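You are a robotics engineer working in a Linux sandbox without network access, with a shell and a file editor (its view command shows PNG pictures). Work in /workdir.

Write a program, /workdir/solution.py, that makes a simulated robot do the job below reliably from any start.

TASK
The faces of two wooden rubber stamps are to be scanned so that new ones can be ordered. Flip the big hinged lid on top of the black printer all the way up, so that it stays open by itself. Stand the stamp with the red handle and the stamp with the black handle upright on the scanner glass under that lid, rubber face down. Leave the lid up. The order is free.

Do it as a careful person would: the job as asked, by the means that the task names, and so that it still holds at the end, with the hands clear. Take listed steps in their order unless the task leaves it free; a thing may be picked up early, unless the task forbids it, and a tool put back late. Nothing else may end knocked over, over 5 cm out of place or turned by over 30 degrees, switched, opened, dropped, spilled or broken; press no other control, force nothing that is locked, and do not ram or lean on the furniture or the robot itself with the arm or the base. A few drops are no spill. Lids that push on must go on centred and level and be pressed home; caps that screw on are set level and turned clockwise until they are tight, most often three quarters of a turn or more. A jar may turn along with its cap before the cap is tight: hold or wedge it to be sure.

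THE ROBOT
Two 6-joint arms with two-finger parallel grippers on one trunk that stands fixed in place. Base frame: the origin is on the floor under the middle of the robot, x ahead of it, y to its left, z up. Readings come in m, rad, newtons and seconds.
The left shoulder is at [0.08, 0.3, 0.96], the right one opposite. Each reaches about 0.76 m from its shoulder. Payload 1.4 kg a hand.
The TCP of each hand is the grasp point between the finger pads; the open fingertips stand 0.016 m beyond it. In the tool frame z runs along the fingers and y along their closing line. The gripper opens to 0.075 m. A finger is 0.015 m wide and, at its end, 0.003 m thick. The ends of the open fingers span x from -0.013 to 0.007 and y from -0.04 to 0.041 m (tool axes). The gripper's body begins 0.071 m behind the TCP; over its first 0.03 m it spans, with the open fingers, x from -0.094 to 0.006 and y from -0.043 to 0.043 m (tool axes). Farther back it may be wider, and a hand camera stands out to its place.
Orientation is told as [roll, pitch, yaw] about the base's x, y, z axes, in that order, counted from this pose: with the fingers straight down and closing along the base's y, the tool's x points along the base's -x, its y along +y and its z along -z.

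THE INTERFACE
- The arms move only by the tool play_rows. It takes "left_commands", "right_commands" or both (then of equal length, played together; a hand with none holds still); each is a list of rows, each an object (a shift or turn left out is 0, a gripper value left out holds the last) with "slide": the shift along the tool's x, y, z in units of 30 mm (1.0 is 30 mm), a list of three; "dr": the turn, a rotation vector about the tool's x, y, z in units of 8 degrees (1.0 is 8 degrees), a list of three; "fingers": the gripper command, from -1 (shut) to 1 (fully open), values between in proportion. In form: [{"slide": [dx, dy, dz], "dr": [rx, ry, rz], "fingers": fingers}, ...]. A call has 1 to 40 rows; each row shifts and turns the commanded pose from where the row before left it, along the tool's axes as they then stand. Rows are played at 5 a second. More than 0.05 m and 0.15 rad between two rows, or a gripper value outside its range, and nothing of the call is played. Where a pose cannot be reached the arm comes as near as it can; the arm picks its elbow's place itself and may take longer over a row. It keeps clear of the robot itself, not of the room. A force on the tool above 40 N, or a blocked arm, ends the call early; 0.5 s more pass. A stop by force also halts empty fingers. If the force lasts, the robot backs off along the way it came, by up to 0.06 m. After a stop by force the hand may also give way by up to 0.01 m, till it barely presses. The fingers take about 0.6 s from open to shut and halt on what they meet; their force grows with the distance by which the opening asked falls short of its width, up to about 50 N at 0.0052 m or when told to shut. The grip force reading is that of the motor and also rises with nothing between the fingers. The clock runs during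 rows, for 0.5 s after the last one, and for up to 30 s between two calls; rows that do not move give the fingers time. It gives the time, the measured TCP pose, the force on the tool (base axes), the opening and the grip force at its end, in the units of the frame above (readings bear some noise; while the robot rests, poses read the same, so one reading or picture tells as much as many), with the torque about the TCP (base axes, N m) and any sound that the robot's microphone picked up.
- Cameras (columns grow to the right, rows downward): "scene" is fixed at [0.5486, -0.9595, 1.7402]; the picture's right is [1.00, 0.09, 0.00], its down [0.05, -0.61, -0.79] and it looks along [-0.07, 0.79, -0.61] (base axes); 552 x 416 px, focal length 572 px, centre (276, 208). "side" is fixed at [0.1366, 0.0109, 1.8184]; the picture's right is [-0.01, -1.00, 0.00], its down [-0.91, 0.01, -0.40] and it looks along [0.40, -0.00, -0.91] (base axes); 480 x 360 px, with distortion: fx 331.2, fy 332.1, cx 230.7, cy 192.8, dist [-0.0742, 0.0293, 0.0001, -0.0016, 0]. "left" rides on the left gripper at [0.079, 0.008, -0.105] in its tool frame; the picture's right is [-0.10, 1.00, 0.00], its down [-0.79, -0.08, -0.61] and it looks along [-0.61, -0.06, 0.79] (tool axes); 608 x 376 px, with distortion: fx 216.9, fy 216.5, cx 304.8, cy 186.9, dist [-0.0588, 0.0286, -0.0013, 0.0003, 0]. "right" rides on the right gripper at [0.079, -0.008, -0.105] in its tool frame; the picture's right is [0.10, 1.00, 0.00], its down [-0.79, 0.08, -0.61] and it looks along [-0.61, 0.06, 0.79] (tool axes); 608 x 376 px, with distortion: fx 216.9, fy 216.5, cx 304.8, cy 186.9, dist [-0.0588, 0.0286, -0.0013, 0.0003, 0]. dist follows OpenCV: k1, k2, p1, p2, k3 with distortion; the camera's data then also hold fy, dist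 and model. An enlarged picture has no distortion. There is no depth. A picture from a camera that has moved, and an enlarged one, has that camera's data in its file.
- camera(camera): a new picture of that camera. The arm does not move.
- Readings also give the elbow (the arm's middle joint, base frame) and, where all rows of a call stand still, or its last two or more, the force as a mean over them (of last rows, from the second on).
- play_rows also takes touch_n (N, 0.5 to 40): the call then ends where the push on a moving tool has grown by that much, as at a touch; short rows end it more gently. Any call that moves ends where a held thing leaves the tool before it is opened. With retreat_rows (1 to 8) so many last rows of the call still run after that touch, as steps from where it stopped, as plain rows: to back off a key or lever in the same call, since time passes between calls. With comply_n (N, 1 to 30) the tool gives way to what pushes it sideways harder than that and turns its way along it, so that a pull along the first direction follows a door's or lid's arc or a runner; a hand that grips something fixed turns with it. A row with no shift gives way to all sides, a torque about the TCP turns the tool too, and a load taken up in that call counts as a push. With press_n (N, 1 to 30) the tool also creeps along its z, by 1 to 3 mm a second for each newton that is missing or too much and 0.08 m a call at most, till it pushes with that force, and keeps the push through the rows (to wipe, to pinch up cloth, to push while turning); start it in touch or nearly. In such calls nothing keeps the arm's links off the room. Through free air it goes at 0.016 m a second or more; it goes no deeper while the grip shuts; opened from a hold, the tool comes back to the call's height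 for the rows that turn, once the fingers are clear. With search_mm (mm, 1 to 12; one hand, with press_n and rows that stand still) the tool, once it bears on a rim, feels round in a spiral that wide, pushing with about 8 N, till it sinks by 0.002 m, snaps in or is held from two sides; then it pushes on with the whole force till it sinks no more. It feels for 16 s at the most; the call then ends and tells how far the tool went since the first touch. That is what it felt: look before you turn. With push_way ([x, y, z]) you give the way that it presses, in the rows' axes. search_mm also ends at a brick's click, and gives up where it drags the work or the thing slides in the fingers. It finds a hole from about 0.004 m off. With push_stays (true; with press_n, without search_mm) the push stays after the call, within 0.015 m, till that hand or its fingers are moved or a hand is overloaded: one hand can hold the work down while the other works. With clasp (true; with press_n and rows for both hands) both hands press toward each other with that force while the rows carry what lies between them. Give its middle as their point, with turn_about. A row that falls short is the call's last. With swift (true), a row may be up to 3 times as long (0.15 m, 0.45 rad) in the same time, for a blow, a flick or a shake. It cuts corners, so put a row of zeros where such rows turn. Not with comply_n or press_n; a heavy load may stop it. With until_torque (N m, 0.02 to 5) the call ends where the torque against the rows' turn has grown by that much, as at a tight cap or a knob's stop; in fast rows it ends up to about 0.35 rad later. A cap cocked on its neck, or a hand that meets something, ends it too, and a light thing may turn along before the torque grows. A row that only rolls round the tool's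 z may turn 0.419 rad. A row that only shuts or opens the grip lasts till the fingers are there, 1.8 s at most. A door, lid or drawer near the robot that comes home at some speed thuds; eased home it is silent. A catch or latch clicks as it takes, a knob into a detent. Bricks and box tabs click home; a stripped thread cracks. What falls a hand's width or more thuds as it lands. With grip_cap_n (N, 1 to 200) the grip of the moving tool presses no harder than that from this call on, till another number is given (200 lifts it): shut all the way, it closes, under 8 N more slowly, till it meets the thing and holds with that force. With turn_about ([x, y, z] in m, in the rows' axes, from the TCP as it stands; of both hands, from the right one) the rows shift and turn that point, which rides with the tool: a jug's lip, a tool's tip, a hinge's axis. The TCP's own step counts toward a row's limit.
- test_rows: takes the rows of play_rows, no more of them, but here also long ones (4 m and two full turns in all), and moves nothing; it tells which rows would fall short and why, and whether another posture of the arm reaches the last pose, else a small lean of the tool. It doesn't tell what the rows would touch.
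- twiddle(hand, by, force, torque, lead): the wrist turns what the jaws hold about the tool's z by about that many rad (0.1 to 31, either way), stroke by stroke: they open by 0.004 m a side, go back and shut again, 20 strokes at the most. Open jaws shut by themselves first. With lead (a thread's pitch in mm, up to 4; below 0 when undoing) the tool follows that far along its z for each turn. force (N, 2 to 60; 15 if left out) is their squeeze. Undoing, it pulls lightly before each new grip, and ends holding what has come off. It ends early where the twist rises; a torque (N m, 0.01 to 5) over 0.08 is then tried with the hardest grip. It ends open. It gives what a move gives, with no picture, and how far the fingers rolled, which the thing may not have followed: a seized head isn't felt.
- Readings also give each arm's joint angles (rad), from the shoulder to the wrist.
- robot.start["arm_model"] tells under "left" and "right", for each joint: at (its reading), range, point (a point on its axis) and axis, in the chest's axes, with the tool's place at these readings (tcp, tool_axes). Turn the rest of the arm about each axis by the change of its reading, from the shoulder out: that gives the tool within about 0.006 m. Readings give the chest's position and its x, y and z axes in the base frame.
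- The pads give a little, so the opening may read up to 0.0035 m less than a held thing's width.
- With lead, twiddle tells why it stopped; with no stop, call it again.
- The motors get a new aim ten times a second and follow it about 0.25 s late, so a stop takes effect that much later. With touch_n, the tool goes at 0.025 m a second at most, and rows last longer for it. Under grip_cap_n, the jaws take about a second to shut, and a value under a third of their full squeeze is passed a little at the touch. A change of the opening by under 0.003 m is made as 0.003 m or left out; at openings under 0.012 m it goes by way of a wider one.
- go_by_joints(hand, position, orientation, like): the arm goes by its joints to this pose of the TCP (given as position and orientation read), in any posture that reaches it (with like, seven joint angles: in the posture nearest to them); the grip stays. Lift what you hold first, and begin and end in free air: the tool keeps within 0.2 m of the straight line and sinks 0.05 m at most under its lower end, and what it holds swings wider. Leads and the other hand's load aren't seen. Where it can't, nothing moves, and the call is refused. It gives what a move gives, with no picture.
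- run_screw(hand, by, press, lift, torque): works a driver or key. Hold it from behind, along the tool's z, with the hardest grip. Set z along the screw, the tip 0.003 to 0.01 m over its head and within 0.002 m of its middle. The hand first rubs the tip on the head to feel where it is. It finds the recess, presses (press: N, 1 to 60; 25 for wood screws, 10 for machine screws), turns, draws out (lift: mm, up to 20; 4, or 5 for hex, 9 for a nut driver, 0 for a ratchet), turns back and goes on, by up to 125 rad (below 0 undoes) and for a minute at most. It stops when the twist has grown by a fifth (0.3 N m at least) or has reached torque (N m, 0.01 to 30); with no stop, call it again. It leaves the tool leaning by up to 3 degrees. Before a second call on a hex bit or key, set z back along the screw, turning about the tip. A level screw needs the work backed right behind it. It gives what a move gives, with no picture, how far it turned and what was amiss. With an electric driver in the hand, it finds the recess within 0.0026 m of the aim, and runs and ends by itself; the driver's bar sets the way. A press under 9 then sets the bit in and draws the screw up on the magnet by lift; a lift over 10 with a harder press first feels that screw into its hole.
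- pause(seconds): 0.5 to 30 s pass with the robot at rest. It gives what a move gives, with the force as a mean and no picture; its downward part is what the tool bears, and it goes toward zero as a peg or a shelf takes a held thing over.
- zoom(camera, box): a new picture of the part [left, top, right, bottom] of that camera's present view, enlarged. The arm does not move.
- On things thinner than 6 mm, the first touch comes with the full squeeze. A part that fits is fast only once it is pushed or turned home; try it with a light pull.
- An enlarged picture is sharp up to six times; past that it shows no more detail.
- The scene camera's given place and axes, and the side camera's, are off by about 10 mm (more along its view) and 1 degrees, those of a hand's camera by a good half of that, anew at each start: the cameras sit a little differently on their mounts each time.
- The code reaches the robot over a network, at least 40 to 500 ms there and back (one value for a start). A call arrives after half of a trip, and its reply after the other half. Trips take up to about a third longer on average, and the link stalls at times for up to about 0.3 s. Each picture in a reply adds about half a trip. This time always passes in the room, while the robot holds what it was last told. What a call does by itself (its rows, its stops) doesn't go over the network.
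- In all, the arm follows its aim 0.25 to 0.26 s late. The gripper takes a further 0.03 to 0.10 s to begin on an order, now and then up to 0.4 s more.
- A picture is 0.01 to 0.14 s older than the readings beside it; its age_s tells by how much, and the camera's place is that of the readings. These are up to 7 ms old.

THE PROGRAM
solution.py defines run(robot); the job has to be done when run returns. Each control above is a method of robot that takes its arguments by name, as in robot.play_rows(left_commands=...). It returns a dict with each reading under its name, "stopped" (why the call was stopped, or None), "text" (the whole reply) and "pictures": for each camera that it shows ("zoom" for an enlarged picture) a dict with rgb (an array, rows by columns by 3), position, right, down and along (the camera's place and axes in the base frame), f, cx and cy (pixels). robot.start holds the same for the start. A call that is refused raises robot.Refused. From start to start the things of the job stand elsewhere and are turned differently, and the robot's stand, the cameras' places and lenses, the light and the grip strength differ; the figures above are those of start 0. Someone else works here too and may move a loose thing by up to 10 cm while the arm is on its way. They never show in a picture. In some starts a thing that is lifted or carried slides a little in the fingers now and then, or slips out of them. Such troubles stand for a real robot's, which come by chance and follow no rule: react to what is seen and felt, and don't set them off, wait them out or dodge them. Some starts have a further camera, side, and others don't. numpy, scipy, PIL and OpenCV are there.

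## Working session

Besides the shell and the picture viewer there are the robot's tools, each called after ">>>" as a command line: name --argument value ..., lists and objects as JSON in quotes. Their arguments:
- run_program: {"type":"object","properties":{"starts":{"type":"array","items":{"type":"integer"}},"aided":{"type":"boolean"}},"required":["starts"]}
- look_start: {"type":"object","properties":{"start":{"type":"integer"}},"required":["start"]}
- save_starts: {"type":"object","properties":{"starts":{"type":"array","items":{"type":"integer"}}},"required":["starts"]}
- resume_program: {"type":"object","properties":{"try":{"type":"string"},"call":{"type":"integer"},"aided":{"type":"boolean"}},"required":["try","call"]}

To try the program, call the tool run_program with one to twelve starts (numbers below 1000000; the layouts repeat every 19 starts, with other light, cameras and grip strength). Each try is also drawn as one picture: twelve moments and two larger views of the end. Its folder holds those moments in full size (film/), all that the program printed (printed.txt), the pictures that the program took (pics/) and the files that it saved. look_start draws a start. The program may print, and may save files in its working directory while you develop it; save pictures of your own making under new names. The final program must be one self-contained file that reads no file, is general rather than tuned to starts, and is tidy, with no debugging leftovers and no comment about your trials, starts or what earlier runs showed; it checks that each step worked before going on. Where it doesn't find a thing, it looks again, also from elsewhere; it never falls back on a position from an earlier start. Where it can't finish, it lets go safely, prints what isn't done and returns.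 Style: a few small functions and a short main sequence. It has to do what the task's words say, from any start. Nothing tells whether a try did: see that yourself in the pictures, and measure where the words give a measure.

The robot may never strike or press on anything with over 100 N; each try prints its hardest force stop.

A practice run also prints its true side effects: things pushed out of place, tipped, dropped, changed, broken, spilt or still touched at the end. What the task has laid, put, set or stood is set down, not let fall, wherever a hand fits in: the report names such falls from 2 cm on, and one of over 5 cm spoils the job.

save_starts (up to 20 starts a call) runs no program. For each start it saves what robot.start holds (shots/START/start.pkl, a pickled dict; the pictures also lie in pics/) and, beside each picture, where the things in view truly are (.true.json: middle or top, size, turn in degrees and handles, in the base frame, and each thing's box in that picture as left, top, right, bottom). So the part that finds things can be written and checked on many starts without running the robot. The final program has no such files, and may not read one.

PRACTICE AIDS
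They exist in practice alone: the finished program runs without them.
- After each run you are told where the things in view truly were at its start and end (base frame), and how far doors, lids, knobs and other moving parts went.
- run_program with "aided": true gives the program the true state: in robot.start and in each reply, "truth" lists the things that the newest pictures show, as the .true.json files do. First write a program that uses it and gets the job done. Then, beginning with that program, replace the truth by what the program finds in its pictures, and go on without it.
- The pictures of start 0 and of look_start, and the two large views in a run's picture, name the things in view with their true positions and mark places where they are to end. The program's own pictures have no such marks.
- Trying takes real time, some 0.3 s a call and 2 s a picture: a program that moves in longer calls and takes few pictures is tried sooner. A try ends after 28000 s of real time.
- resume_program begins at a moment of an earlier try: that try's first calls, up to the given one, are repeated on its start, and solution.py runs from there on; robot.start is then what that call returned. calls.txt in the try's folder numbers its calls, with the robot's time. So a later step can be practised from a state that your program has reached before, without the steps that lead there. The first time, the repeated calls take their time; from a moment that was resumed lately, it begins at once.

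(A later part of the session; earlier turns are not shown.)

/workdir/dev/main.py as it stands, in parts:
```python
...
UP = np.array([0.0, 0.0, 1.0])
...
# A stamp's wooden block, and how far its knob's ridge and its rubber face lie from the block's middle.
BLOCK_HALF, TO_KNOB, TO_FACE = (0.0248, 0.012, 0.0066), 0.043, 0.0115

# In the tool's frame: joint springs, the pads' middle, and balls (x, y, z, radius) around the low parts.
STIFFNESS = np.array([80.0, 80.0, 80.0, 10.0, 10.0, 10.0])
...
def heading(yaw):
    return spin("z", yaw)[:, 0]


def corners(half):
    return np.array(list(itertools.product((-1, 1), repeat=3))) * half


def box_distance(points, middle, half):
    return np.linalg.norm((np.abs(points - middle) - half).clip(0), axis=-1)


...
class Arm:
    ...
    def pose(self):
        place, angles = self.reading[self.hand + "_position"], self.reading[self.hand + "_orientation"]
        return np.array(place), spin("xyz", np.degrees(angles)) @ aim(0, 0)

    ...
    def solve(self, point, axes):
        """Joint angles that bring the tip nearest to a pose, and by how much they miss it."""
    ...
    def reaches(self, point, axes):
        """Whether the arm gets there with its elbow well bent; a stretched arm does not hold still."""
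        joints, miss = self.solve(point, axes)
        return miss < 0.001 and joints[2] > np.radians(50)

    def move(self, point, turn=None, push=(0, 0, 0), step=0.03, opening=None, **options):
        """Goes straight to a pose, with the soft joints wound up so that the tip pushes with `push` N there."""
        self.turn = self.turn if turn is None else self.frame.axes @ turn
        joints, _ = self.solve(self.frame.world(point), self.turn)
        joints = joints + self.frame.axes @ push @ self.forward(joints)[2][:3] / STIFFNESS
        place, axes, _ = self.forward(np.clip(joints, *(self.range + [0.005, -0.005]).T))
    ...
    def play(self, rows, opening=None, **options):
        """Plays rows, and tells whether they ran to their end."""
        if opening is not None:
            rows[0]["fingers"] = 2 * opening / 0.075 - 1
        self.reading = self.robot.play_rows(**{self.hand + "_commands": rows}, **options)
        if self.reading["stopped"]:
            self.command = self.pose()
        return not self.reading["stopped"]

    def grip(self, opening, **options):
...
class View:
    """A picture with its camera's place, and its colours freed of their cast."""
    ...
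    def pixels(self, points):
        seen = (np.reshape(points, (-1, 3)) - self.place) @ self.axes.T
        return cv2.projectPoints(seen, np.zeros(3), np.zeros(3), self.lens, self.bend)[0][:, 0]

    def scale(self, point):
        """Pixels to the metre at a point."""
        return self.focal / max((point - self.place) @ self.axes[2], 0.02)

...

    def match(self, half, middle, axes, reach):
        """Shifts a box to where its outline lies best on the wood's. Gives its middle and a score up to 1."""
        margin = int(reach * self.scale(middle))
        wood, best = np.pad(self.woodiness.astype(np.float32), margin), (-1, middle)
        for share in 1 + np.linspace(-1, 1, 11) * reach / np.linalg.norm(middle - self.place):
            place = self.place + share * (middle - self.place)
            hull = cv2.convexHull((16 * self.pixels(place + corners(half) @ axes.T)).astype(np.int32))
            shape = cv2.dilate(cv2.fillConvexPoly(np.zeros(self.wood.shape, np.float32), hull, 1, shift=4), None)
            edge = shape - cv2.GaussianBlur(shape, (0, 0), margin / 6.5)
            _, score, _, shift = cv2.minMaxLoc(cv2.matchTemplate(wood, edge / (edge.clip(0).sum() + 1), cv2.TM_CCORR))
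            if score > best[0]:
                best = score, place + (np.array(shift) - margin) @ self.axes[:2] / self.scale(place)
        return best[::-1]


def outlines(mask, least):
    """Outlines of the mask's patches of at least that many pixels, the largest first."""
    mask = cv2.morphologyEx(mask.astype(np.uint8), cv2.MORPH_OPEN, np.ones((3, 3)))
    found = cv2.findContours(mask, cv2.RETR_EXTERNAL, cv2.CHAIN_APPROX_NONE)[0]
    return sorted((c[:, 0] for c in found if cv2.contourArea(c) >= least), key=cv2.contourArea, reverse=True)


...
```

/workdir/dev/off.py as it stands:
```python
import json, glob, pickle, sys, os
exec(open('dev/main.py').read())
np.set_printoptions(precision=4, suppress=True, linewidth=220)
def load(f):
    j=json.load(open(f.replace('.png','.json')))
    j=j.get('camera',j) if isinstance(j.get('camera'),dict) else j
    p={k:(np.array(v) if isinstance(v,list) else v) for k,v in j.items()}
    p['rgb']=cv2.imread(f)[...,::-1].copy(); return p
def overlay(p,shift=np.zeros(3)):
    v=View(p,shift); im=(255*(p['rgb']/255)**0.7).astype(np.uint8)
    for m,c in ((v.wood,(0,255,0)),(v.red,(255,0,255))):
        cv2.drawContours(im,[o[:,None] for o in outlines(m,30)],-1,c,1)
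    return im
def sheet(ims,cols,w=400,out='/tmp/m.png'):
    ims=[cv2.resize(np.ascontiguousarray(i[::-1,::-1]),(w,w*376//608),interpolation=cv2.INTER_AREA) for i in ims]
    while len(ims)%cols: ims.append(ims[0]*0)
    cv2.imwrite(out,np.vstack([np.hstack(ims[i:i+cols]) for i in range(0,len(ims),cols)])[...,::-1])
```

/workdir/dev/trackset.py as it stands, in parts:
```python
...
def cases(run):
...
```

View /tmp/m.png

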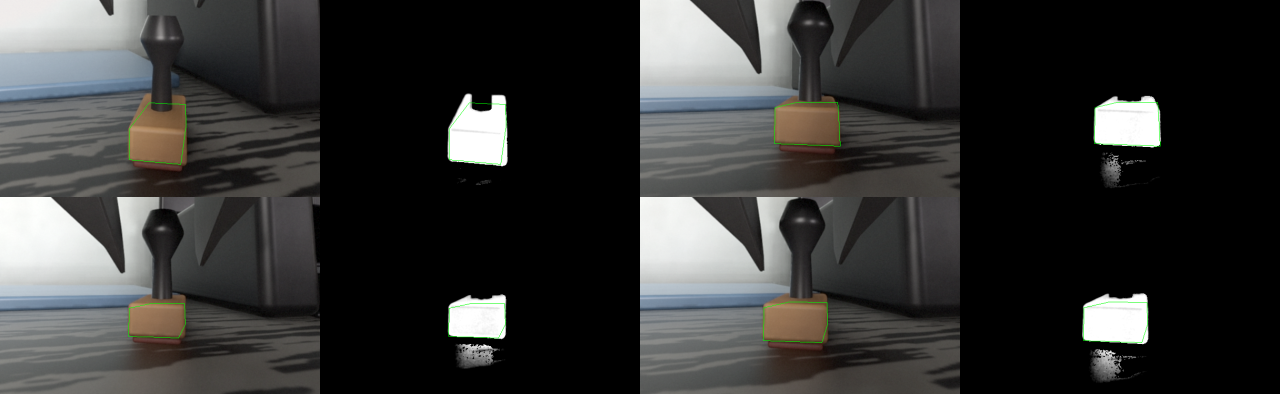

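```bash
cd /workdir; cat > /tmp/t2.py <<'EOF'
exec(open('dev/trackset.py').read())
from scipy.ndimage import map_coordinates
runs=[os.path.basename(r) for r in sorted(glob.glob('runs/025_*'))+sorted(glob.glob('runs/026_*'))]
C=[]
for r in runs:
    for c in cases(r):
        if c[5]>0.3: C.append((r,)+c)
pickle.dump(C,open('/tmp/C.pkl','wb')); print(len(C), sum(not c[-1] for c in C))
ims=[]
for r,z,shift,prior,axes,m,sc,held in [c for c in C if not c[-1]][1::3][:24]:
    p=load(z); v=View(p,shift)
    im=np.ascontiguousarray((255*(p['rgb']/255)**0.7).astype(np.uint8))
    side=np.cross(m-v.place,axes[:,2]); side/=np.linalg.norm(side)
    prof=[(0.0066,0.0058),(0.031,0.005),(0.043,0.011),(0.0565,0.006)]
    pts=[m+h*axes[:,2]+rr*side for h,rr in prof]+[m+h*axes[:,2]-rr*side for h,rr in prof[::-1]]
    cv2.polylines(im,[v.pixels(pts).astype(np.int32)],True,(0,255,0),1)
    cv2.polylines(im,[cv2.convexHull(v.pixels(m+corners(BLOCK_HALF)@axes.T).astype(np.int32))],True,(0,255,0),1)
    ims.append(im[::-1,::-1][:,154:454])
ims=[cv2.resize(np.ascontiguousarray(i),(200,250),interpolation=cv2.INTER_AREA) for i in ims]
while len(ims)%8: ims.append(ims[0]*0)
cv2.imwrite('/tmp/m.png',np.vstack([np.hstack(ims[i:i+8]) for i in range(0,len(ims),8)])[...,::-1])
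EOF
python3 /tmp/t2.py
```

```text
179 71
```

View /tmp/m.png

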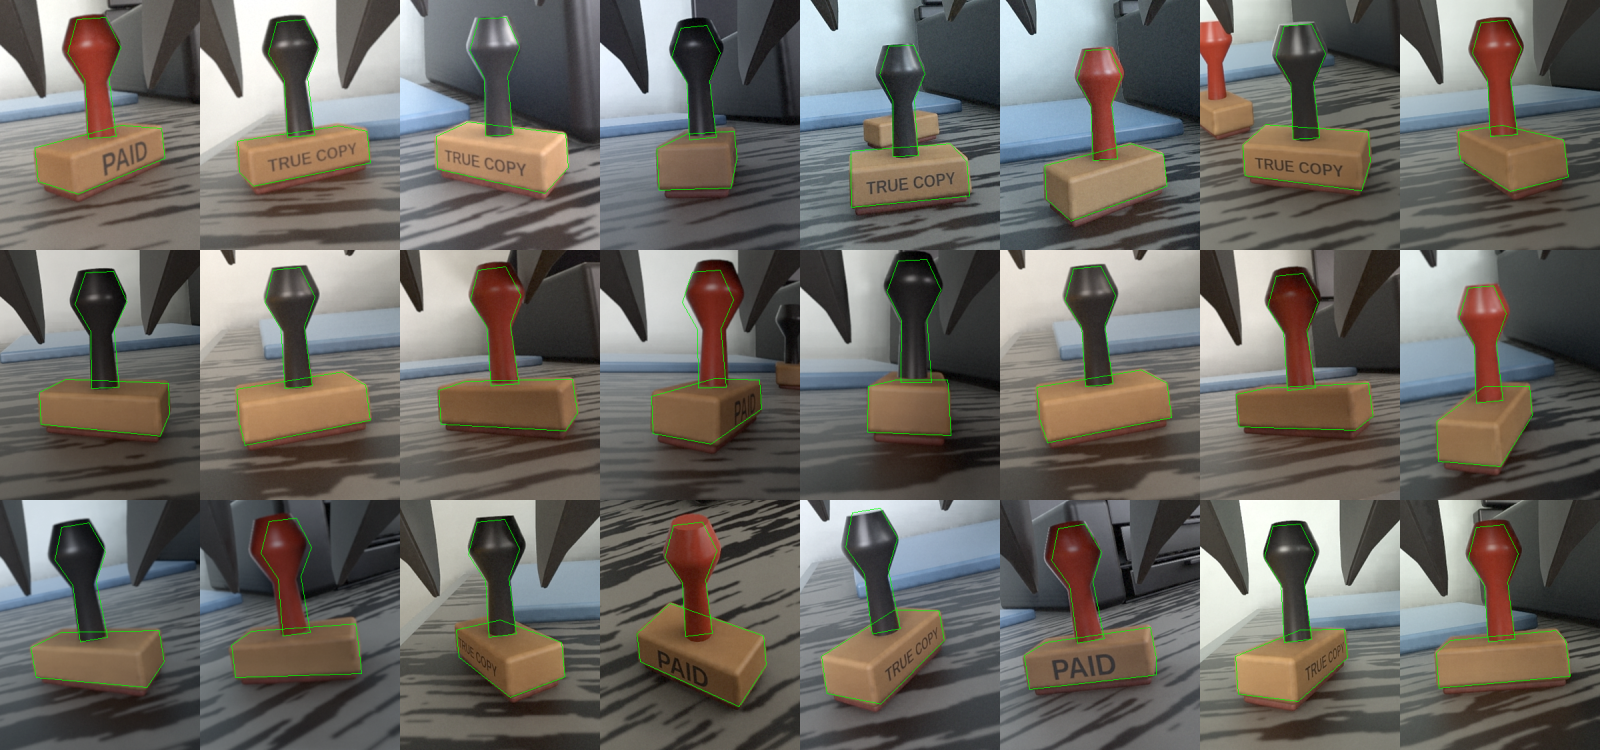

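```bash
cd /workdir; cat > dev/snap.py <<'EOF'
def rings(*profile):
    return np.array([radius * heading(a) + height * UP for height, radius in profile for a in range(0, 360, 15)])

PROFILE = [(0.0066, 0.0058), (0.031, 0.005), (0.043, 0.012), (0.0565, 0.007)]
def set_parts(P, half=BLOCK_HALF):
    global PARTS
    PARTS = [corners(half), rings(*P[:2]), rings(*P[1:])]
set_parts(PROFILE)

def silhouette(self, middle, axes):
    """Points along a stamp's outline in its own axes, their outward normals in the picture, and which are wood."""
    shapes = [self.pixels(middle + part @ axes.T).astype(np.float32) for part in PARTS]
    orders = [cv2.convexHull(shape, returnPoints=False)[:, 0] for shape in shapes]
    found = []
    for k, (part, shape, order) in enumerate(zip(PARTS, shapes, orders)):
        others = [s[o] for s, o in zip(shapes, orders) if s is not shape]
        for a, b in zip(order, np.roll(order, -1)):
            edge = shape[b] - shape[a]
            length = np.linalg.norm(edge)
            for share in np.arange(3, length, 6) / length:
                if all(cv2.pointPolygonTest(o, (shape[a] + share * edge).tolist(), True) < -2 for o in others):
                    found.append([*(part[a] + share * (part[b] - part[a])), edge[1] / length, -edge[0] / length, k == 0])
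    found = np.array(found).reshape(-1, 6)
    return found[:, :3], found[:, 3:5], found[:, 5] > 0

def snap(self, middle, axes, debug=None):
    """Pulls a stamp's outline onto the edges near it. Gives its middle, its axes and the share of it that is borne out."""
    layers = np.dstack([np.log(self.rgb + 10), self.woodiness]).astype(np.float32)
    first = axes
    for reach in (0.005, 0.004, 0.003, 0.002, 0.002):
        points, normals, wooden = silhouette(self, middle, axes)
        steps = np.linspace(-reach, reach, 41) * self.scale(middle)
        lines = (self.pixels(middle + points @ axes.T)[:, None] + normals[:, None] * steps[:, None]).astype(np.float32)
        inner, outer = (cv2.remap(layers, lines + s * normals[:, None].astype(np.float32), None, cv2.INTER_LINEAR, borderMode=cv2.BORDER_REPLICATE) for s in (-2, 2))
        jumps = np.where(wooden[:, None], (inner - outer)[..., 3], np.linalg.norm((inner - outer)[..., :3], axis=2))
        best = (jumps.clip(0) * (1 - 0.5 * np.linspace(-1, 1, 41) ** 2)).argmax(1)
        edges, trust = lines[np.arange(len(best)), best], (jumps[np.arange(len(best)), best] / 0.3).clip(0, 1)

        def gaps(x):
            turned = cv2.Rodrigues(x[3:])[0] @ axes
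            return ((self.pixels(middle + x[:3] + points @ turned.T) - edges) * normals).sum(1)

        x = least_squares(lambda x: np.r_[trust * gaps(x), x[3:] / 0.05], np.zeros(6), loss="cauchy", f_scale=reach * self.scale(middle) / 8, x_scale=[0.01] * 3 + [0.2] * 3, max_nfev=15).x
        g = gaps(x)
        middle, axes = middle + x[:3], cv2.Rodrigues(x[3:])[0] @ axes
    good = (np.abs(g) < 0.0007 * self.scale(middle)) & (trust > 0.5)
    if debug is not None: debug.update(points=points, g=g / self.scale(middle), trust=trust, wooden=wooden, edges=edges, good=good)
    return middle, axes, good[wooden].mean(), good[~wooden].mean()

def draw(v, p, m, axes, d=None):
    im = np.ascontiguousarray((255 * (p['rgb'] / 255) ** 0.7).astype(np.uint8))
    for part in PARTS:
        cv2.polylines(im, [cv2.convexHull((16*v.pixels(m + part @ axes.T)).astype(np.int32))], True, (0, 255, 0), 1, shift=4)
    if d:
        for e, ok in zip(d['edges'], d['good']):
            if not ok: cv2.circle(im, e.astype(int).tolist(), 2, (255, 0, 255), -1)
    return im
def strip(ims, cols=8, w=200):
    ims = [cv2.resize(np.ascontiguousarray(i[::-1, ::-1][:, 154:454]), (w, w*5//4), interpolation=cv2.INTER_AREA) for i in ims]
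    while len(ims) % cols: ims.append(ims[0] * 0)
    cv2.imwrite('/tmp/m.png', np.vstack([np.hstack(ims[i:i + cols]) for i in range(0, len(ims), cols)])[..., ::-1])
EOF
cat > /tmp/t3.py <<'EOF'
exec(open('dev/trackset.py').read()); exec(open('dev/snap.py').read())
import time
C=pickle.load(open('/tmp/C.pkl','rb')); ims=[]; R=[]; t0=time.time()
for r,z,shift,prior,axes,m,sc,held in [c for c in C if not c[-1]]:
    p=load(z); v=View(p,shift); d={}
    m2,a2,s1,s2=snap(v,m,axes,d)
    k1,k2=m+TO_KNOB*axes[:,2],m2+TO_KNOB*a2[:,2]
    print(r[4:],z[-12:-9],'sc %.2f'%sc,'knob',np.round(1000*k2,1),'dk cam',np.round(1000*v.axes@(k2-k1),1),'rot',np.degrees(Rotation.from_matrix(a2@axes.T).as_rotvec()).round(),'%.2f %.2f'%(s1,s2))
    ims.append(draw(v,p,m2,a2,d)); R.append(np.c_[d['points'][:,2],d['g'],d['trust'],d['wooden']])
print((time.time()-t0)/len(ims))
R=np.vstack(R); R=R[(R[:,2]>0.9)&(R[:,3]==0)]
for h in np.arange(0.008,0.058,0.003): 
    s=R[(abs(R[:,0]-h)<0.0015)]; print('%.3f'%h,len(s),np.round(1000*np.percentile(s[:,1],[25,50,75]),2) if len(s) else '')
strip(ims[1::3][:24])
EOF
python3 /tmp/t3.py
```

```text
start36 077 sc 0.63 knob [444.7 244.  791.3] dk cam [ 0.6  1.  -3.5] rot [-1. -1. -2.] 0.99 0.84
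start36 082 sc 0.59 knob [443.1 244.5 789.6] dk cam [ 0.9 -0.1 -1.8] rot [-1. -2. -2.] 0.97 1.00
start36 128 sc 0.69 knob [607.8 414.6 793.2] dk cam [ 1.   0.6 -2.6] rot [-1. -1. -1.] 1.00 0.85
start36 132 sc 0.65 knob [607.  414.6 791.1] dk cam [ 0.9  0.3 -1.9] rot [-1. -2. -1.] 1.00 1.00
start36 137 sc 0.65 knob [606.5 414.4 791.3] dk cam [ 1.   0.3 -2.5] rot [-1. -2. -1.] 1.00 0.99
start40 081 sc 0.63 knob [408.1 150.5 779.4] dk cam [-0.1  3.2 -5.5] rot [ 0. -3.  2.] 0.98 0.62
start40 085 sc 0.68 knob [409.2 147.  776.7] dk cam [-0.7  1.6 -3.4] rot [ 0. -1.  0.] 0.88 0.95
start40 131 sc 0.69 knob [591.9  70.1 780.9] dk cam [ 0.5  1.1 -2.8] rot [-1. -0.  1.] 1.00 0.72
start40 135 sc 0.71 knob [591.   66.5 779.3] dk cam [-0.5  0.6 -2.2] rot [-2. -2.  4.] 0.97 0.85
start42 122 sc 0.65 knob [476.5 160.4 775.7] dk cam [ 0.1  1.4 -2. ] rot [-1. -2. -0.] 0.97 0.82
start42 127 sc 0.65 knob [476.  159.7 774.8] dk cam [-0.3  1.4 -2.3] rot [-0. -2.  0.] 0.98 1.00
start42 172 sc 0.69 knob [439.6  82.  776.4] dk cam [-1.   1.8 -3.5] rot [ 0. -2.  1.] 1.00 0.72
start42 176 sc 0.65 knob [440.   79.5 775.5] dk cam [-1.3  0.9 -2. ] rot [ 0. -2.  1.] 1.00 0.86
start43 077 sc 0.52 knob [502.4 217.6 757.3] dk cam [ 1.2  0.6 -0.7] rot [-2.  2. -1.] 1.00 0.84
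start43 082 sc 0.53 knob [506.8 214.2 759.5] dk cam [ 1.1 -0.9  1.4] rot [-2.  3. -3.] 0.95 0.98
start43 086 sc 0.52 knob [506.9 214.9 760. ] dk cam [ 1.3 -0.7  1.3] rot [-1.  4. -2.] 0.92 1.00
start43 131 sc 0.75 knob [595.6 193.2 757.8] dk cam [-0.1  1.6 -2.4] rot [ 0. -1.  1.] 0.99 0.97
start43 135 sc 0.78 knob [600.6 190.9 759.8] dk cam [-0.   0.8 -2.1] rot [-0. -1.  1.] 1.00 1.00
start43 139 sc 0.78 knob [600.1 190.6 760.1] dk cam [-0.4  1.2 -2.4] rot [0. 0. 2.] 1.00 0.98
start44 079 sc 0.65 knob [412.6 217.5 771. ] dk cam [ 0.4  0.9 -1.7] rot [-0.  1.  1.] 1.00 0.84
start44 084 sc 0.61 knob [413.  215.7 770.8] dk cam [ 0.5  0.8 -2.5] rot [-1.  0.  0.] 0.95 0.98
start44 130 sc 0.66 knob [502.9 243.  771. ] dk cam [ 0.4  0.9 -3.2] rot [-1. -3.  2.] 0.99 0.86
start44 135 sc 0.62 knob [503.9 241.2 770.8] dk cam [ 0.2  0.4 -1.9] rot [-1. -3.  2.] 1.00 1.00
start44 139 sc 0.62 knob [504.  241.9 770.6] dk cam [ 0.2  0.5 -1.9] rot [-1. -3.  2.] 0.98 1.00
start45 081 sc 0.72 knob [426.6 282.6 782.2] dk cam [ 1.   0.5 -2.8] rot [-2. -2.  0.] 1.00 0.86
start45 086 sc 0.72 knob [426.8 281.  780.9] dk cam [ 1.   0.2 -2.6] rot [-2. -2.  0.] 0.99 1.00
start45 131 sc 0.71 knob [503.6 151.5 783.7] dk cam [-0.7  0.8 -3.5] rot [-0. -3.  1.] 1.00 0.82
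start45 135 sc 0.72 knob [503.5 149.7 782.6] dk cam [-0.6  0.8 -3. ] rot [-0. -2.  1.] 0.99 1.00
start46 086 sc 0.71 knob [531.4 303.8 781.3] dk cam [-0.9  1.4 -3.3] rot [ 1. -2. -0.] 1.00 1.00
start46 091 sc 0.73 knob [531.3 302.9 779.5] dk cam [-0.6  0.6 -1.9] rot [ 1. -1.  0.] 1.00 1.00
start46 096 sc 0.76 knob [531.5 302.3 779.5] dk cam [-0.7  0.6 -1.7] rot [ 1. -1.  0.] 0.99 1.00
start46 151 sc 0.71 knob [430.2 212.7 779.6] dk cam [-0.4  0.8 -2. ] rot [-0. -1.  1.] 1.00 0.93
start46 155 sc 0.80 knob [430.4 212.1 779.4] dk cam [-0.4  0.5 -1.7] rot [ 0. -0.  1.] 0.97 1.00
start47 090 sc 0.58 knob [462.4 246.5 782. ] dk cam [-2.5  3.7 -7.1] rot [ 3. -1.  4.] 0.99 1.00
start47 094 sc 0.56 knob [461.3 242.2 780.1] dk cam [-2.6  1.9 -6.1] rot [ 3. -1.  3.] 0.99 1.00
start47 099 sc 0.54 knob [461.3 241.7 780.9] dk cam [-2.5  2.7 -7.6] rot [ 3. -1.  4.] 0.99 1.00
start47 143 sc 0.53 knob [582.7 149.6 784.3] dk cam [ -0.6   7.8 -11.7] rot [-1. -5.  1.] 0.88 0.97
start47 147 sc 0.71 knob [579.6 146.4 781.7] dk cam [ 0.1  1.1 -1.7] rot [ 0. -4.  3.] 0.93 0.99
start47 151 sc 0.53 knob [580.  144.7 782.9] dk cam [ -1.    6.2 -12.8] rot [-1. -5.  2.] 0.98 0.98
start47 156 sc 0.56 knob [580.5 145.1 782.5] dk cam [-0.6  4.8 -8.8] rot [-1. -5.  1.] 0.93 0.99
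start46 097 sc 0.72 knob [531.8 302.9 780.9] dk cam [-0.2  0.9 -2.3] rot [ 1. -1. -0.] 1.00 1.00
start46 102 sc 0.74 knob [532.1 301.  779.4] dk cam [-0.4  0.7 -2.1] rot [ 1. -1. -0.] 1.00 1.00
start46 144 sc 0.73 knob [431.8 211.8 780.4] dk cam [ 0.2  1.3 -3.1] rot [-0. -1.  0.] 1.00 0.88
start46 149 sc 0.74 knob [430.8 211.3 779. ] dk cam [-0.2  0.7 -2.5] rot [-1. -1.  1.] 1.00 0.99
start48 091 sc 0.74 knob [486.8 337.4 770.2] dk cam [-1.3  1.  -2.4] rot [ 2. -2. -2.] 1.00 1.00
start48 096 sc 0.74 knob [487.8 337.6 769.9] dk cam [-1.1  0.6 -1.5] rot [ 2. -2. -0.] 1.00 1.00
start48 139 sc 0.68 knob [599.  174.2 771.1] dk cam [-0.5  1.3 -2.4] rot [-0. -3. -1.] 0.97 1.00
start48 143 sc 0.66 knob [600.3 174.2 770.6] dk cam [-0.4  1.3 -3. ] rot [-0. -3. -1.] 1.00 0.98
start49 090 sc 0.65 knob [386.6 294.4 783.7] dk cam [ 1.1  0.3 -3.5] rot [-2. -3. -2.] 1.00 0.85
start49 095 sc 0.63 knob [386.2 296.7 782.9] dk cam [ 1.3  0.5 -4.2] rot [-2. -3. -2.] 0.99 1.00
start49 140 sc 0.61 knob [429.2 145.9 784. ] dk cam [ 2.8 -0.2 -4.6] rot [-6. -4. -2.] 0.99 0.80
start49 145 sc 0.55 knob [430.5 149.1 782.5] dk cam [ 3.   0.4 -4.8] rot [-6. -4. -2.] 1.00 0.91
start49 149 sc 0.54 knob [430.9 150.2 782.8] dk cam [ 3.1  0.5 -5. ] rot [-6. -3. -2.] 1.00 0.97
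start50 114 sc 0.61 knob [503.7 363.5 773.3] dk cam [-1.5  0.8 -2.6] rot [ 3. -3.  1.] 0.99 0.98
start50 119 sc 0.57 knob [505.1 362.2 771.6] dk cam [-1.3  1.1 -2.9] rot [ 2. -4.  1.] 0.99 1.00
start50 123 sc 0.57 knob [504.8 361.3 771.7] dk cam [-1.3  1.1 -3.3] rot [ 2. -4.  1.] 0.99 1.00
start50 168 sc 0.73 knob [348.1 163.9 776.5] dk cam [-0.4  2.7 -3.8] rot [ 1. -0.  0.] 0.99 0.77
start50 172 sc 0.73 knob [348.1 164.  776.4] dk cam [-0.3  2.6 -3.7] rot [ 1. -0.  0.] 0.99 0.76
start50 176 sc 0.74 knob [348.1 163.8 776.4] dk cam [-0.8  2.3 -3.7] rot [ 1. -1.  0.] 0.99 0.84
start50 180 sc 0.73 knob [347.8 164.1 776.7] dk cam [-0.3  2.9 -4.1] rot [ 1. -0. -0.] 0.99 0.77
start50 185 sc 0.73 knob [348.  164.  776.6] dk cam [-0.3  2.8 -3.9] rot [ 1. -0. -0.] 0.99 0.75
start51 091 sc 0.68 knob [497.7 304.4 782.1] dk cam [ 0.2 -1.3 -0.2] rot [-0. -4. -5.] 1.00 1.00
start51 095 sc 0.64 knob [496.7 307.1 781.9] dk cam [ 0.4 -0.2 -1.4] rot [-0. -3. -4.] 0.99 1.00
start51 135 sc 0.61 knob [393.3 117.3 783.1] dk cam [ 1.1  0.4 -3.8] rot [-4. -3. -3.] 0.99 0.71
start51 139 sc 0.59 knob [394.1 121.2 781.9] dk cam [ 1.3  0.3 -3.6] rot [-4. -4. -3.] 0.99 0.97
start51 144 sc 0.57 knob [393.8 120.9 782.3] dk cam [ 0.9  0.6 -3.7] rot [-4. -4. -2.] 1.00 0.94
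start53 093 sc 0.73 knob [521.4 314.8 786.7] dk cam [-1.  -0.1 -1.9] rot [ 2. -3. -2.] 0.99 1.00
start53 098 sc 0.71 knob [520.2 316.4 785.2] dk cam [-1.   0.1 -1.5] rot [ 1. -2. -2.] 0.99 1.00
start53 102 sc 0.69 knob [520.1 316.1 785.4] dk cam [-1.   0.1 -1.6] rot [ 1. -2. -2.] 0.99 1.00
start53 147 sc 0.68 knob [541.  109.5 788.1] dk cam [-0.9  0.4 -2.8] rot [-1. -4.  0.] 1.00 0.97
start53 151 sc 0.65 knob [540.3 109.9 786.8] dk cam [-0.6  0.9 -3.9] rot [-1. -3. -1.] 1.00 0.95
0.07772735139014016
0.008 21 [0.1  0.3  0.41]
0.011 144 [0.1  0.2  0.31]
0.014 201 [0.19 0.21 0.31]
0.017 242 [0.2  0.3  0.39]
0.020 246 [0.2  0.3  0.41]
0.023 267 [0.2  0.31 0.41]
0.026 265 [0.29 0.39 0.49]
0.029 238 [-0.06  0.29  0.41]
0.032 212 [-0.5  -0.39 -0.3 ]
0.035 276 [-0.39 -0.29 -0.18]
0.038 300 [-0.28 -0.11 -0.01]
0.041 287 [-0.1   0.02  0.19]
0.044 272 [-0.31 -0.1   0.1 ]
0.047 242 [-0.5  -0.31 -0.19]
0.050 271 [-0.48 -0.31 -0.17]
0.053 281 [-0.41 -0.22 -0.09]
0.056 749 [-0.03  0.08  0.18]
```

View /tmp/m.png

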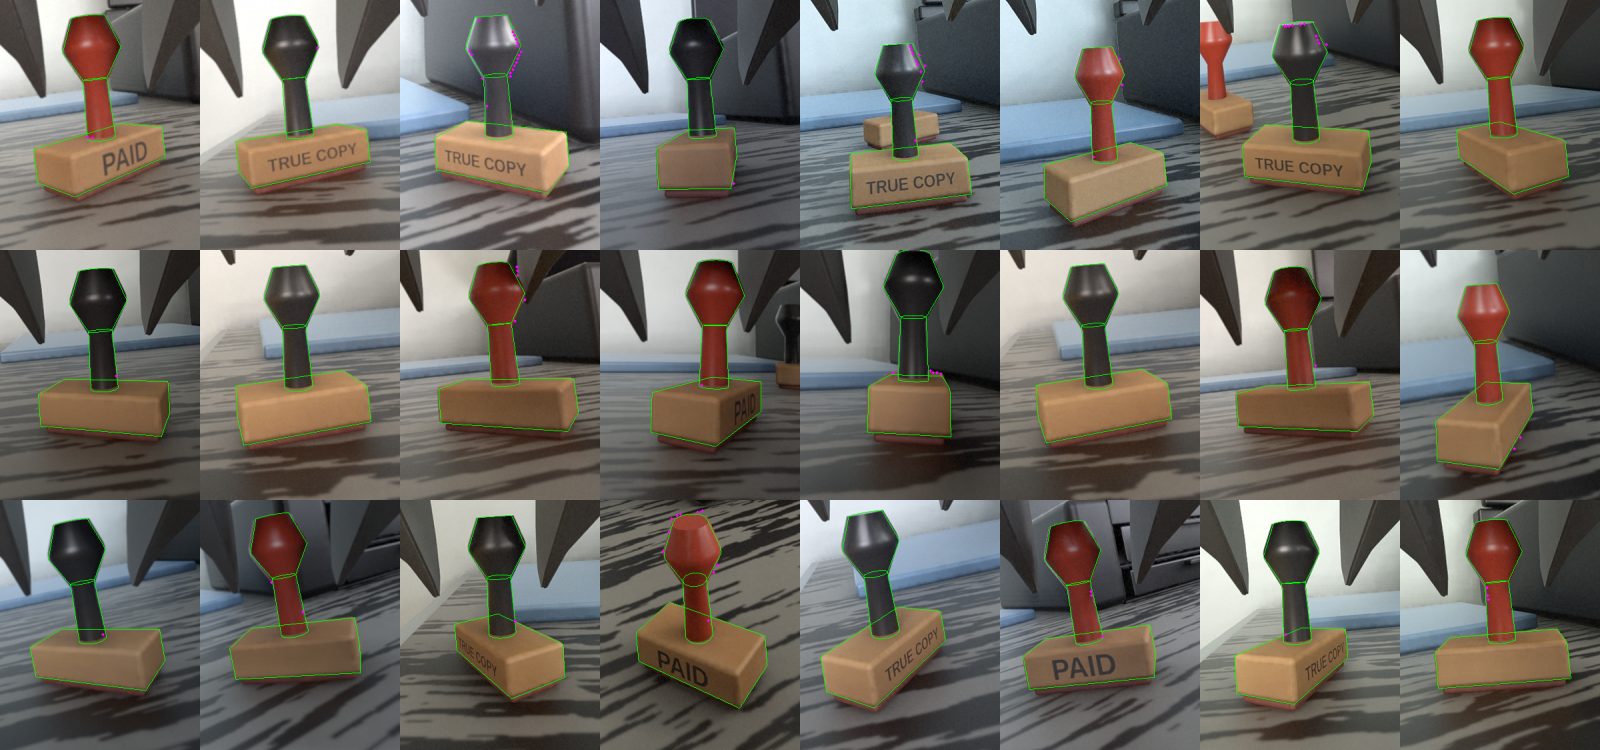

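```bash
cd /workdir; python3 - <<'EOF'
s=open('dev/main.py').read()
def rep(a,b,n=1):
    global s
    assert s.count(a)==n,(a,s.count(a))
    s=s.replace(a,b)
rep('''BLOCK_HALF, TO_KNOB, TO_FACE = (0.0248, 0.012, 0.0066), 0.043, 0.0115
''','''BLOCK_HALF, TO_KNOB, TO_FACE = (0.0248, 0.012, 0.0066), 0.043, 0.0115
HANDLE = [(0.0066, 0.0057), (0.03, 0.0046), (TO_KNOB, 0.0121), (0.0565, 0.0073)]  # heights and radii
''')
rep('''def box_distance(''','''def rings(profile):
    return np.array([radius * heading(yaw) + height * UP for height, radius in profile for yaw in range(0, 360, 15)])


STAMP_PARTS = [corners(BLOCK_HALF), rings(HANDLE[:2]), rings(HANDLE[1:])]


def box_distance(''')
rep('''        if self.reading["stopped"]:
            self.command = self.pose()
        return not self.reading["stopped"]
''','''        short = self.reading["stopped"] or "out of reach" in self.reading["text"]
        if short:
            self.command = self.pose()
        return not short
''')
rep('''        """Whether the arm gets there with its elbow well bent; a stretched arm does not hold still."""
        joints, miss = self.solve(point, axes)
        return miss < 0.001 and joints[2] > np.radians(50)
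''','''        """Whether the arm gets there with its elbow well bent; a stretched arm does not hold still."""
        joints, miss = self.solve(point, axes)
        return miss < 0.001 and joints[2] > np.radians(50)

    def strain(self, point, axes):
        """By how much, in m, a pose is out of reach or folds the arm onto itself."""
        joints, miss = self.solve(point, axes)
        return miss + 0.25 * max(joints[2] - np.radians(157), 0)
''')
a=s.index('    def match(self'); b=s.index('def outlines(')
s=s[:a]+'''    def match(self, middle, axes, reach):
        """Shifts a stamp's block to where its outline lies best on the wood's, and gives its middle."""
        margin = int(reach * self.scale(middle))
        wood, best = np.pad(self.woodiness.astype(np.float32), margin), (-1, middle)
        for share in 1 + np.linspace(-1, 1, 11) * reach / np.linalg.norm(middle - self.place):
            place = self.place + share * (middle - self.place)
            hull = cv2.convexHull((16 * self.pixels(place + STAMP_PARTS[0] @ axes.T)).astype(np.int32))
            shape = cv2.dilate(cv2.fillConvexPoly(np.zeros(self.wood.shape, np.float32), hull, 1, shift=4), None)
            edge = shape - cv2.GaussianBlur(shape, (0, 0), margin / 6.5)
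            _, score, _, shift = cv2.minMaxLoc(cv2.matchTemplate(wood, edge / (edge.clip(0).sum() + 1), cv2.TM_CCORR))
            if score > best[0]:
                best = score, place + (np.array(shift) - margin) @ self.axes[:2] / self.scale(place)
        return best[1]

    def silhouette(self, middle, axes):
        """Points along a stamp's outline in its own axes, their outward normals in the picture, and which are wood."""
        shapes = [self.pixels(middle + part @ axes.T).astype(np.float32) for part in STAMP_PARTS]
        orders, found = [cv2.convexHull(shape, returnPoints=False)[:, 0] for shape in shapes], []
        for part, shape, order in zip(STAMP_PARTS, shapes, orders):
            others = [s[o] for s, o in zip(shapes, orders) if s is not shape]
            for a, b in zip(order, np.roll(order, -1)):
                edge, length = shape[b] - shape[a], np.linalg.norm(shape[b] - shape[a])
                for share in np.arange(3, min(length, 600), 6) / length:
                    if all(cv2.pointPolygonTest(o, (shape[a] + share * edge).tolist(), True) < -2 for o in others):
                        found.append([*part[a] + share * (part[b] - part[a]), *edge[::-1] * [1, -1] / length, shape is shapes[0]])
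        found = np.reshape(found, (-1, 6))
        return found[:, :3], found[:, 3:5], found[:, 5] > 0

    def edges(self, pixels, normals, wooden, reach):
        """For each pixel the clearest edge near it along its normal, and how far it can be trusted."""
        layers, steps = np.dstack([np.log(self.rgb + 10), self.woodiness]), np.linspace(-1, 1, 41)
        lines = pixels[:, None] + normals[:, None] * steps[:, None] * reach
        inner, outer = (cv2.remap(layers, (lines + side * normals[:, None]).astype(np.float32), None, cv2.INTER_LINEAR,
                                  borderMode=cv2.BORDER_REPLICATE) for side in (-2, 2))
        jumps = np.where(wooden[:, None], (inner - outer)[..., 3].clip(0), np.linalg.norm((inner - outer)[..., :3], axis=2))
        best = np.arange(len(lines)), (jumps * (1 - 0.5 * steps ** 2)).argmax(1)
        return lines[best], (jumps[best] / 0.3).clip(0, 1)

    def snap(self, middle, axes):
        """Pulls a stamp's outline onto the edges near it. Gives the share of it that they bear out, its middle and its axes."""
        for reach in np.array([0.005, 0.004, 0.003, 0.002, 0.002]) * self.scale(middle):
            points, normals, wooden = self.silhouette(middle, axes)
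            if min(wooden.sum(), (~wooden).sum()) < 5:
                return 0, middle, axes
            edges, trust = self.edges(self.pixels(middle + points @ axes.T), normals, wooden, reach)

            def gaps(x):
                moved = self.pixels(middle + x[:3] + points @ (cv2.Rodrigues(x[3:])[0] @ axes).T)
                return np.r_[trust * ((moved - edges) * normals).sum(1), x[3:] / 0.05]

            best = least_squares(gaps, np.zeros(6), loss="cauchy", f_scale=reach / 8, x_scale=[0.01] * 3 + [0.2] * 3, max_nfev=15)
            middle, axes = middle + best.x[:3], cv2.Rodrigues(best.x[3:])[0] @ axes
        good = (np.abs(best.fun[:-3]) < 0.0007 * self.scale(middle) * trust) & (trust > 0.5)
        return (good[wooden].mean() + good[~wooden].mean()) / 2, middle, axes


'''+s[b:]
open('dev/main.py','w').write(s)
EOF
sed -i '/^def rings/,/^set_parts(PROFILE)/d; /^def silhouette/,/^    return middle, axes, good/d; s/in PARTS/in STAMP_PARTS/' dev/snap.py; cat dev/snap.py
cat > /tmp/t4.py <<'EOF'
exec(open('dev/trackset.py').read()); exec(open('dev/snap.py').read())
from multiprocessing import Pool
C=pickle.load(open('/tmp/C.pkl','rb'))
def job(c):
    r,z,shift,prior,axes,m,sc,held=c
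    rng=np.random.default_rng(1); p=load(z); v=View(p,shift)
    if held: return None
    s0,m0,a0=v.snap(m,axes); out=[]
    for k in range(4):
        m1=m0+rng.normal(0,0.009,3); a1=Rotation.from_rotvec(rng.normal(0,0.06,3)).as_matrix()@a0
        s,m2,a2=v.snap(v.match(m1,a1,0.028),a1)
        out.append((s,1000*np.linalg.norm(m2+TO_KNOB*a2[:,2]-m0-TO_KNOB*a0[:,2])))
    # far-off priors
    bad=[v.snap(m0+0.03*heading(a),a0)[0] for a in (60,200)]
    return s0,out,bad
with Pool(8) as P: R=[r for r in P.map(job,C) if r]
print('s0',np.percentile([r[0] for r in R],[0,5,50]))
O=np.array([o for r in R for o in r[1]]); print('err pct',np.percentile(O[:,1],[50,90,95,99,100])); print(O[O[:,1]>3].round(2).tolist())
print('bad',np.percentile([b for r in R for b in r[2]],[50,90,99,100]))
EOF
nproc; time python3 /tmp/t4.py
```

```text
def draw(v, p, m, axes, d=None):
    im = np.ascontiguousarray((255 * (p['rgb'] / 255) ** 0.7).astype(np.uint8))
    for part in STAMP_PARTS:
        cv2.polylines(im, [cv2.convexHull((16*v.pixels(m + part @ axes.T)).astype(np.int32))], True, (0, 255, 0), 1, shift=4)
    if d:
        for e, ok in zip(d['edges'], d['good']):
            if not ok: cv2.circle(im, e.astype(int).tolist(), 2, (255, 0, 255), -1)
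    return im
def strip(ims, cols=8, w=200):
    ims = [cv2.resize(np.ascontiguousarray(i[::-1, ::-1][:, 154:454]), (w, w*5//4), interpolation=cv2.INTER_AREA) for i in ims]
    while len(ims) % cols: ims.append(ims[0] * 0)
    cv2.imwrite('/tmp/m.png', np.vstack([np.hstack(ims[i:i + cols]) for i in range(0, len(ims), cols)])[..., ::-1])
2
s0 [0.8358 0.9    0.9797]
err pct [0.0648 0.3006 0.4112 1.3886 3.4772]
[[0.88, 3.4], [0.89, 3.48]]
bad [0.2279 0.3277 0.3835 0.4686]
real	0m40.308s
user	1m13.415s
sys	0m4.522s
```

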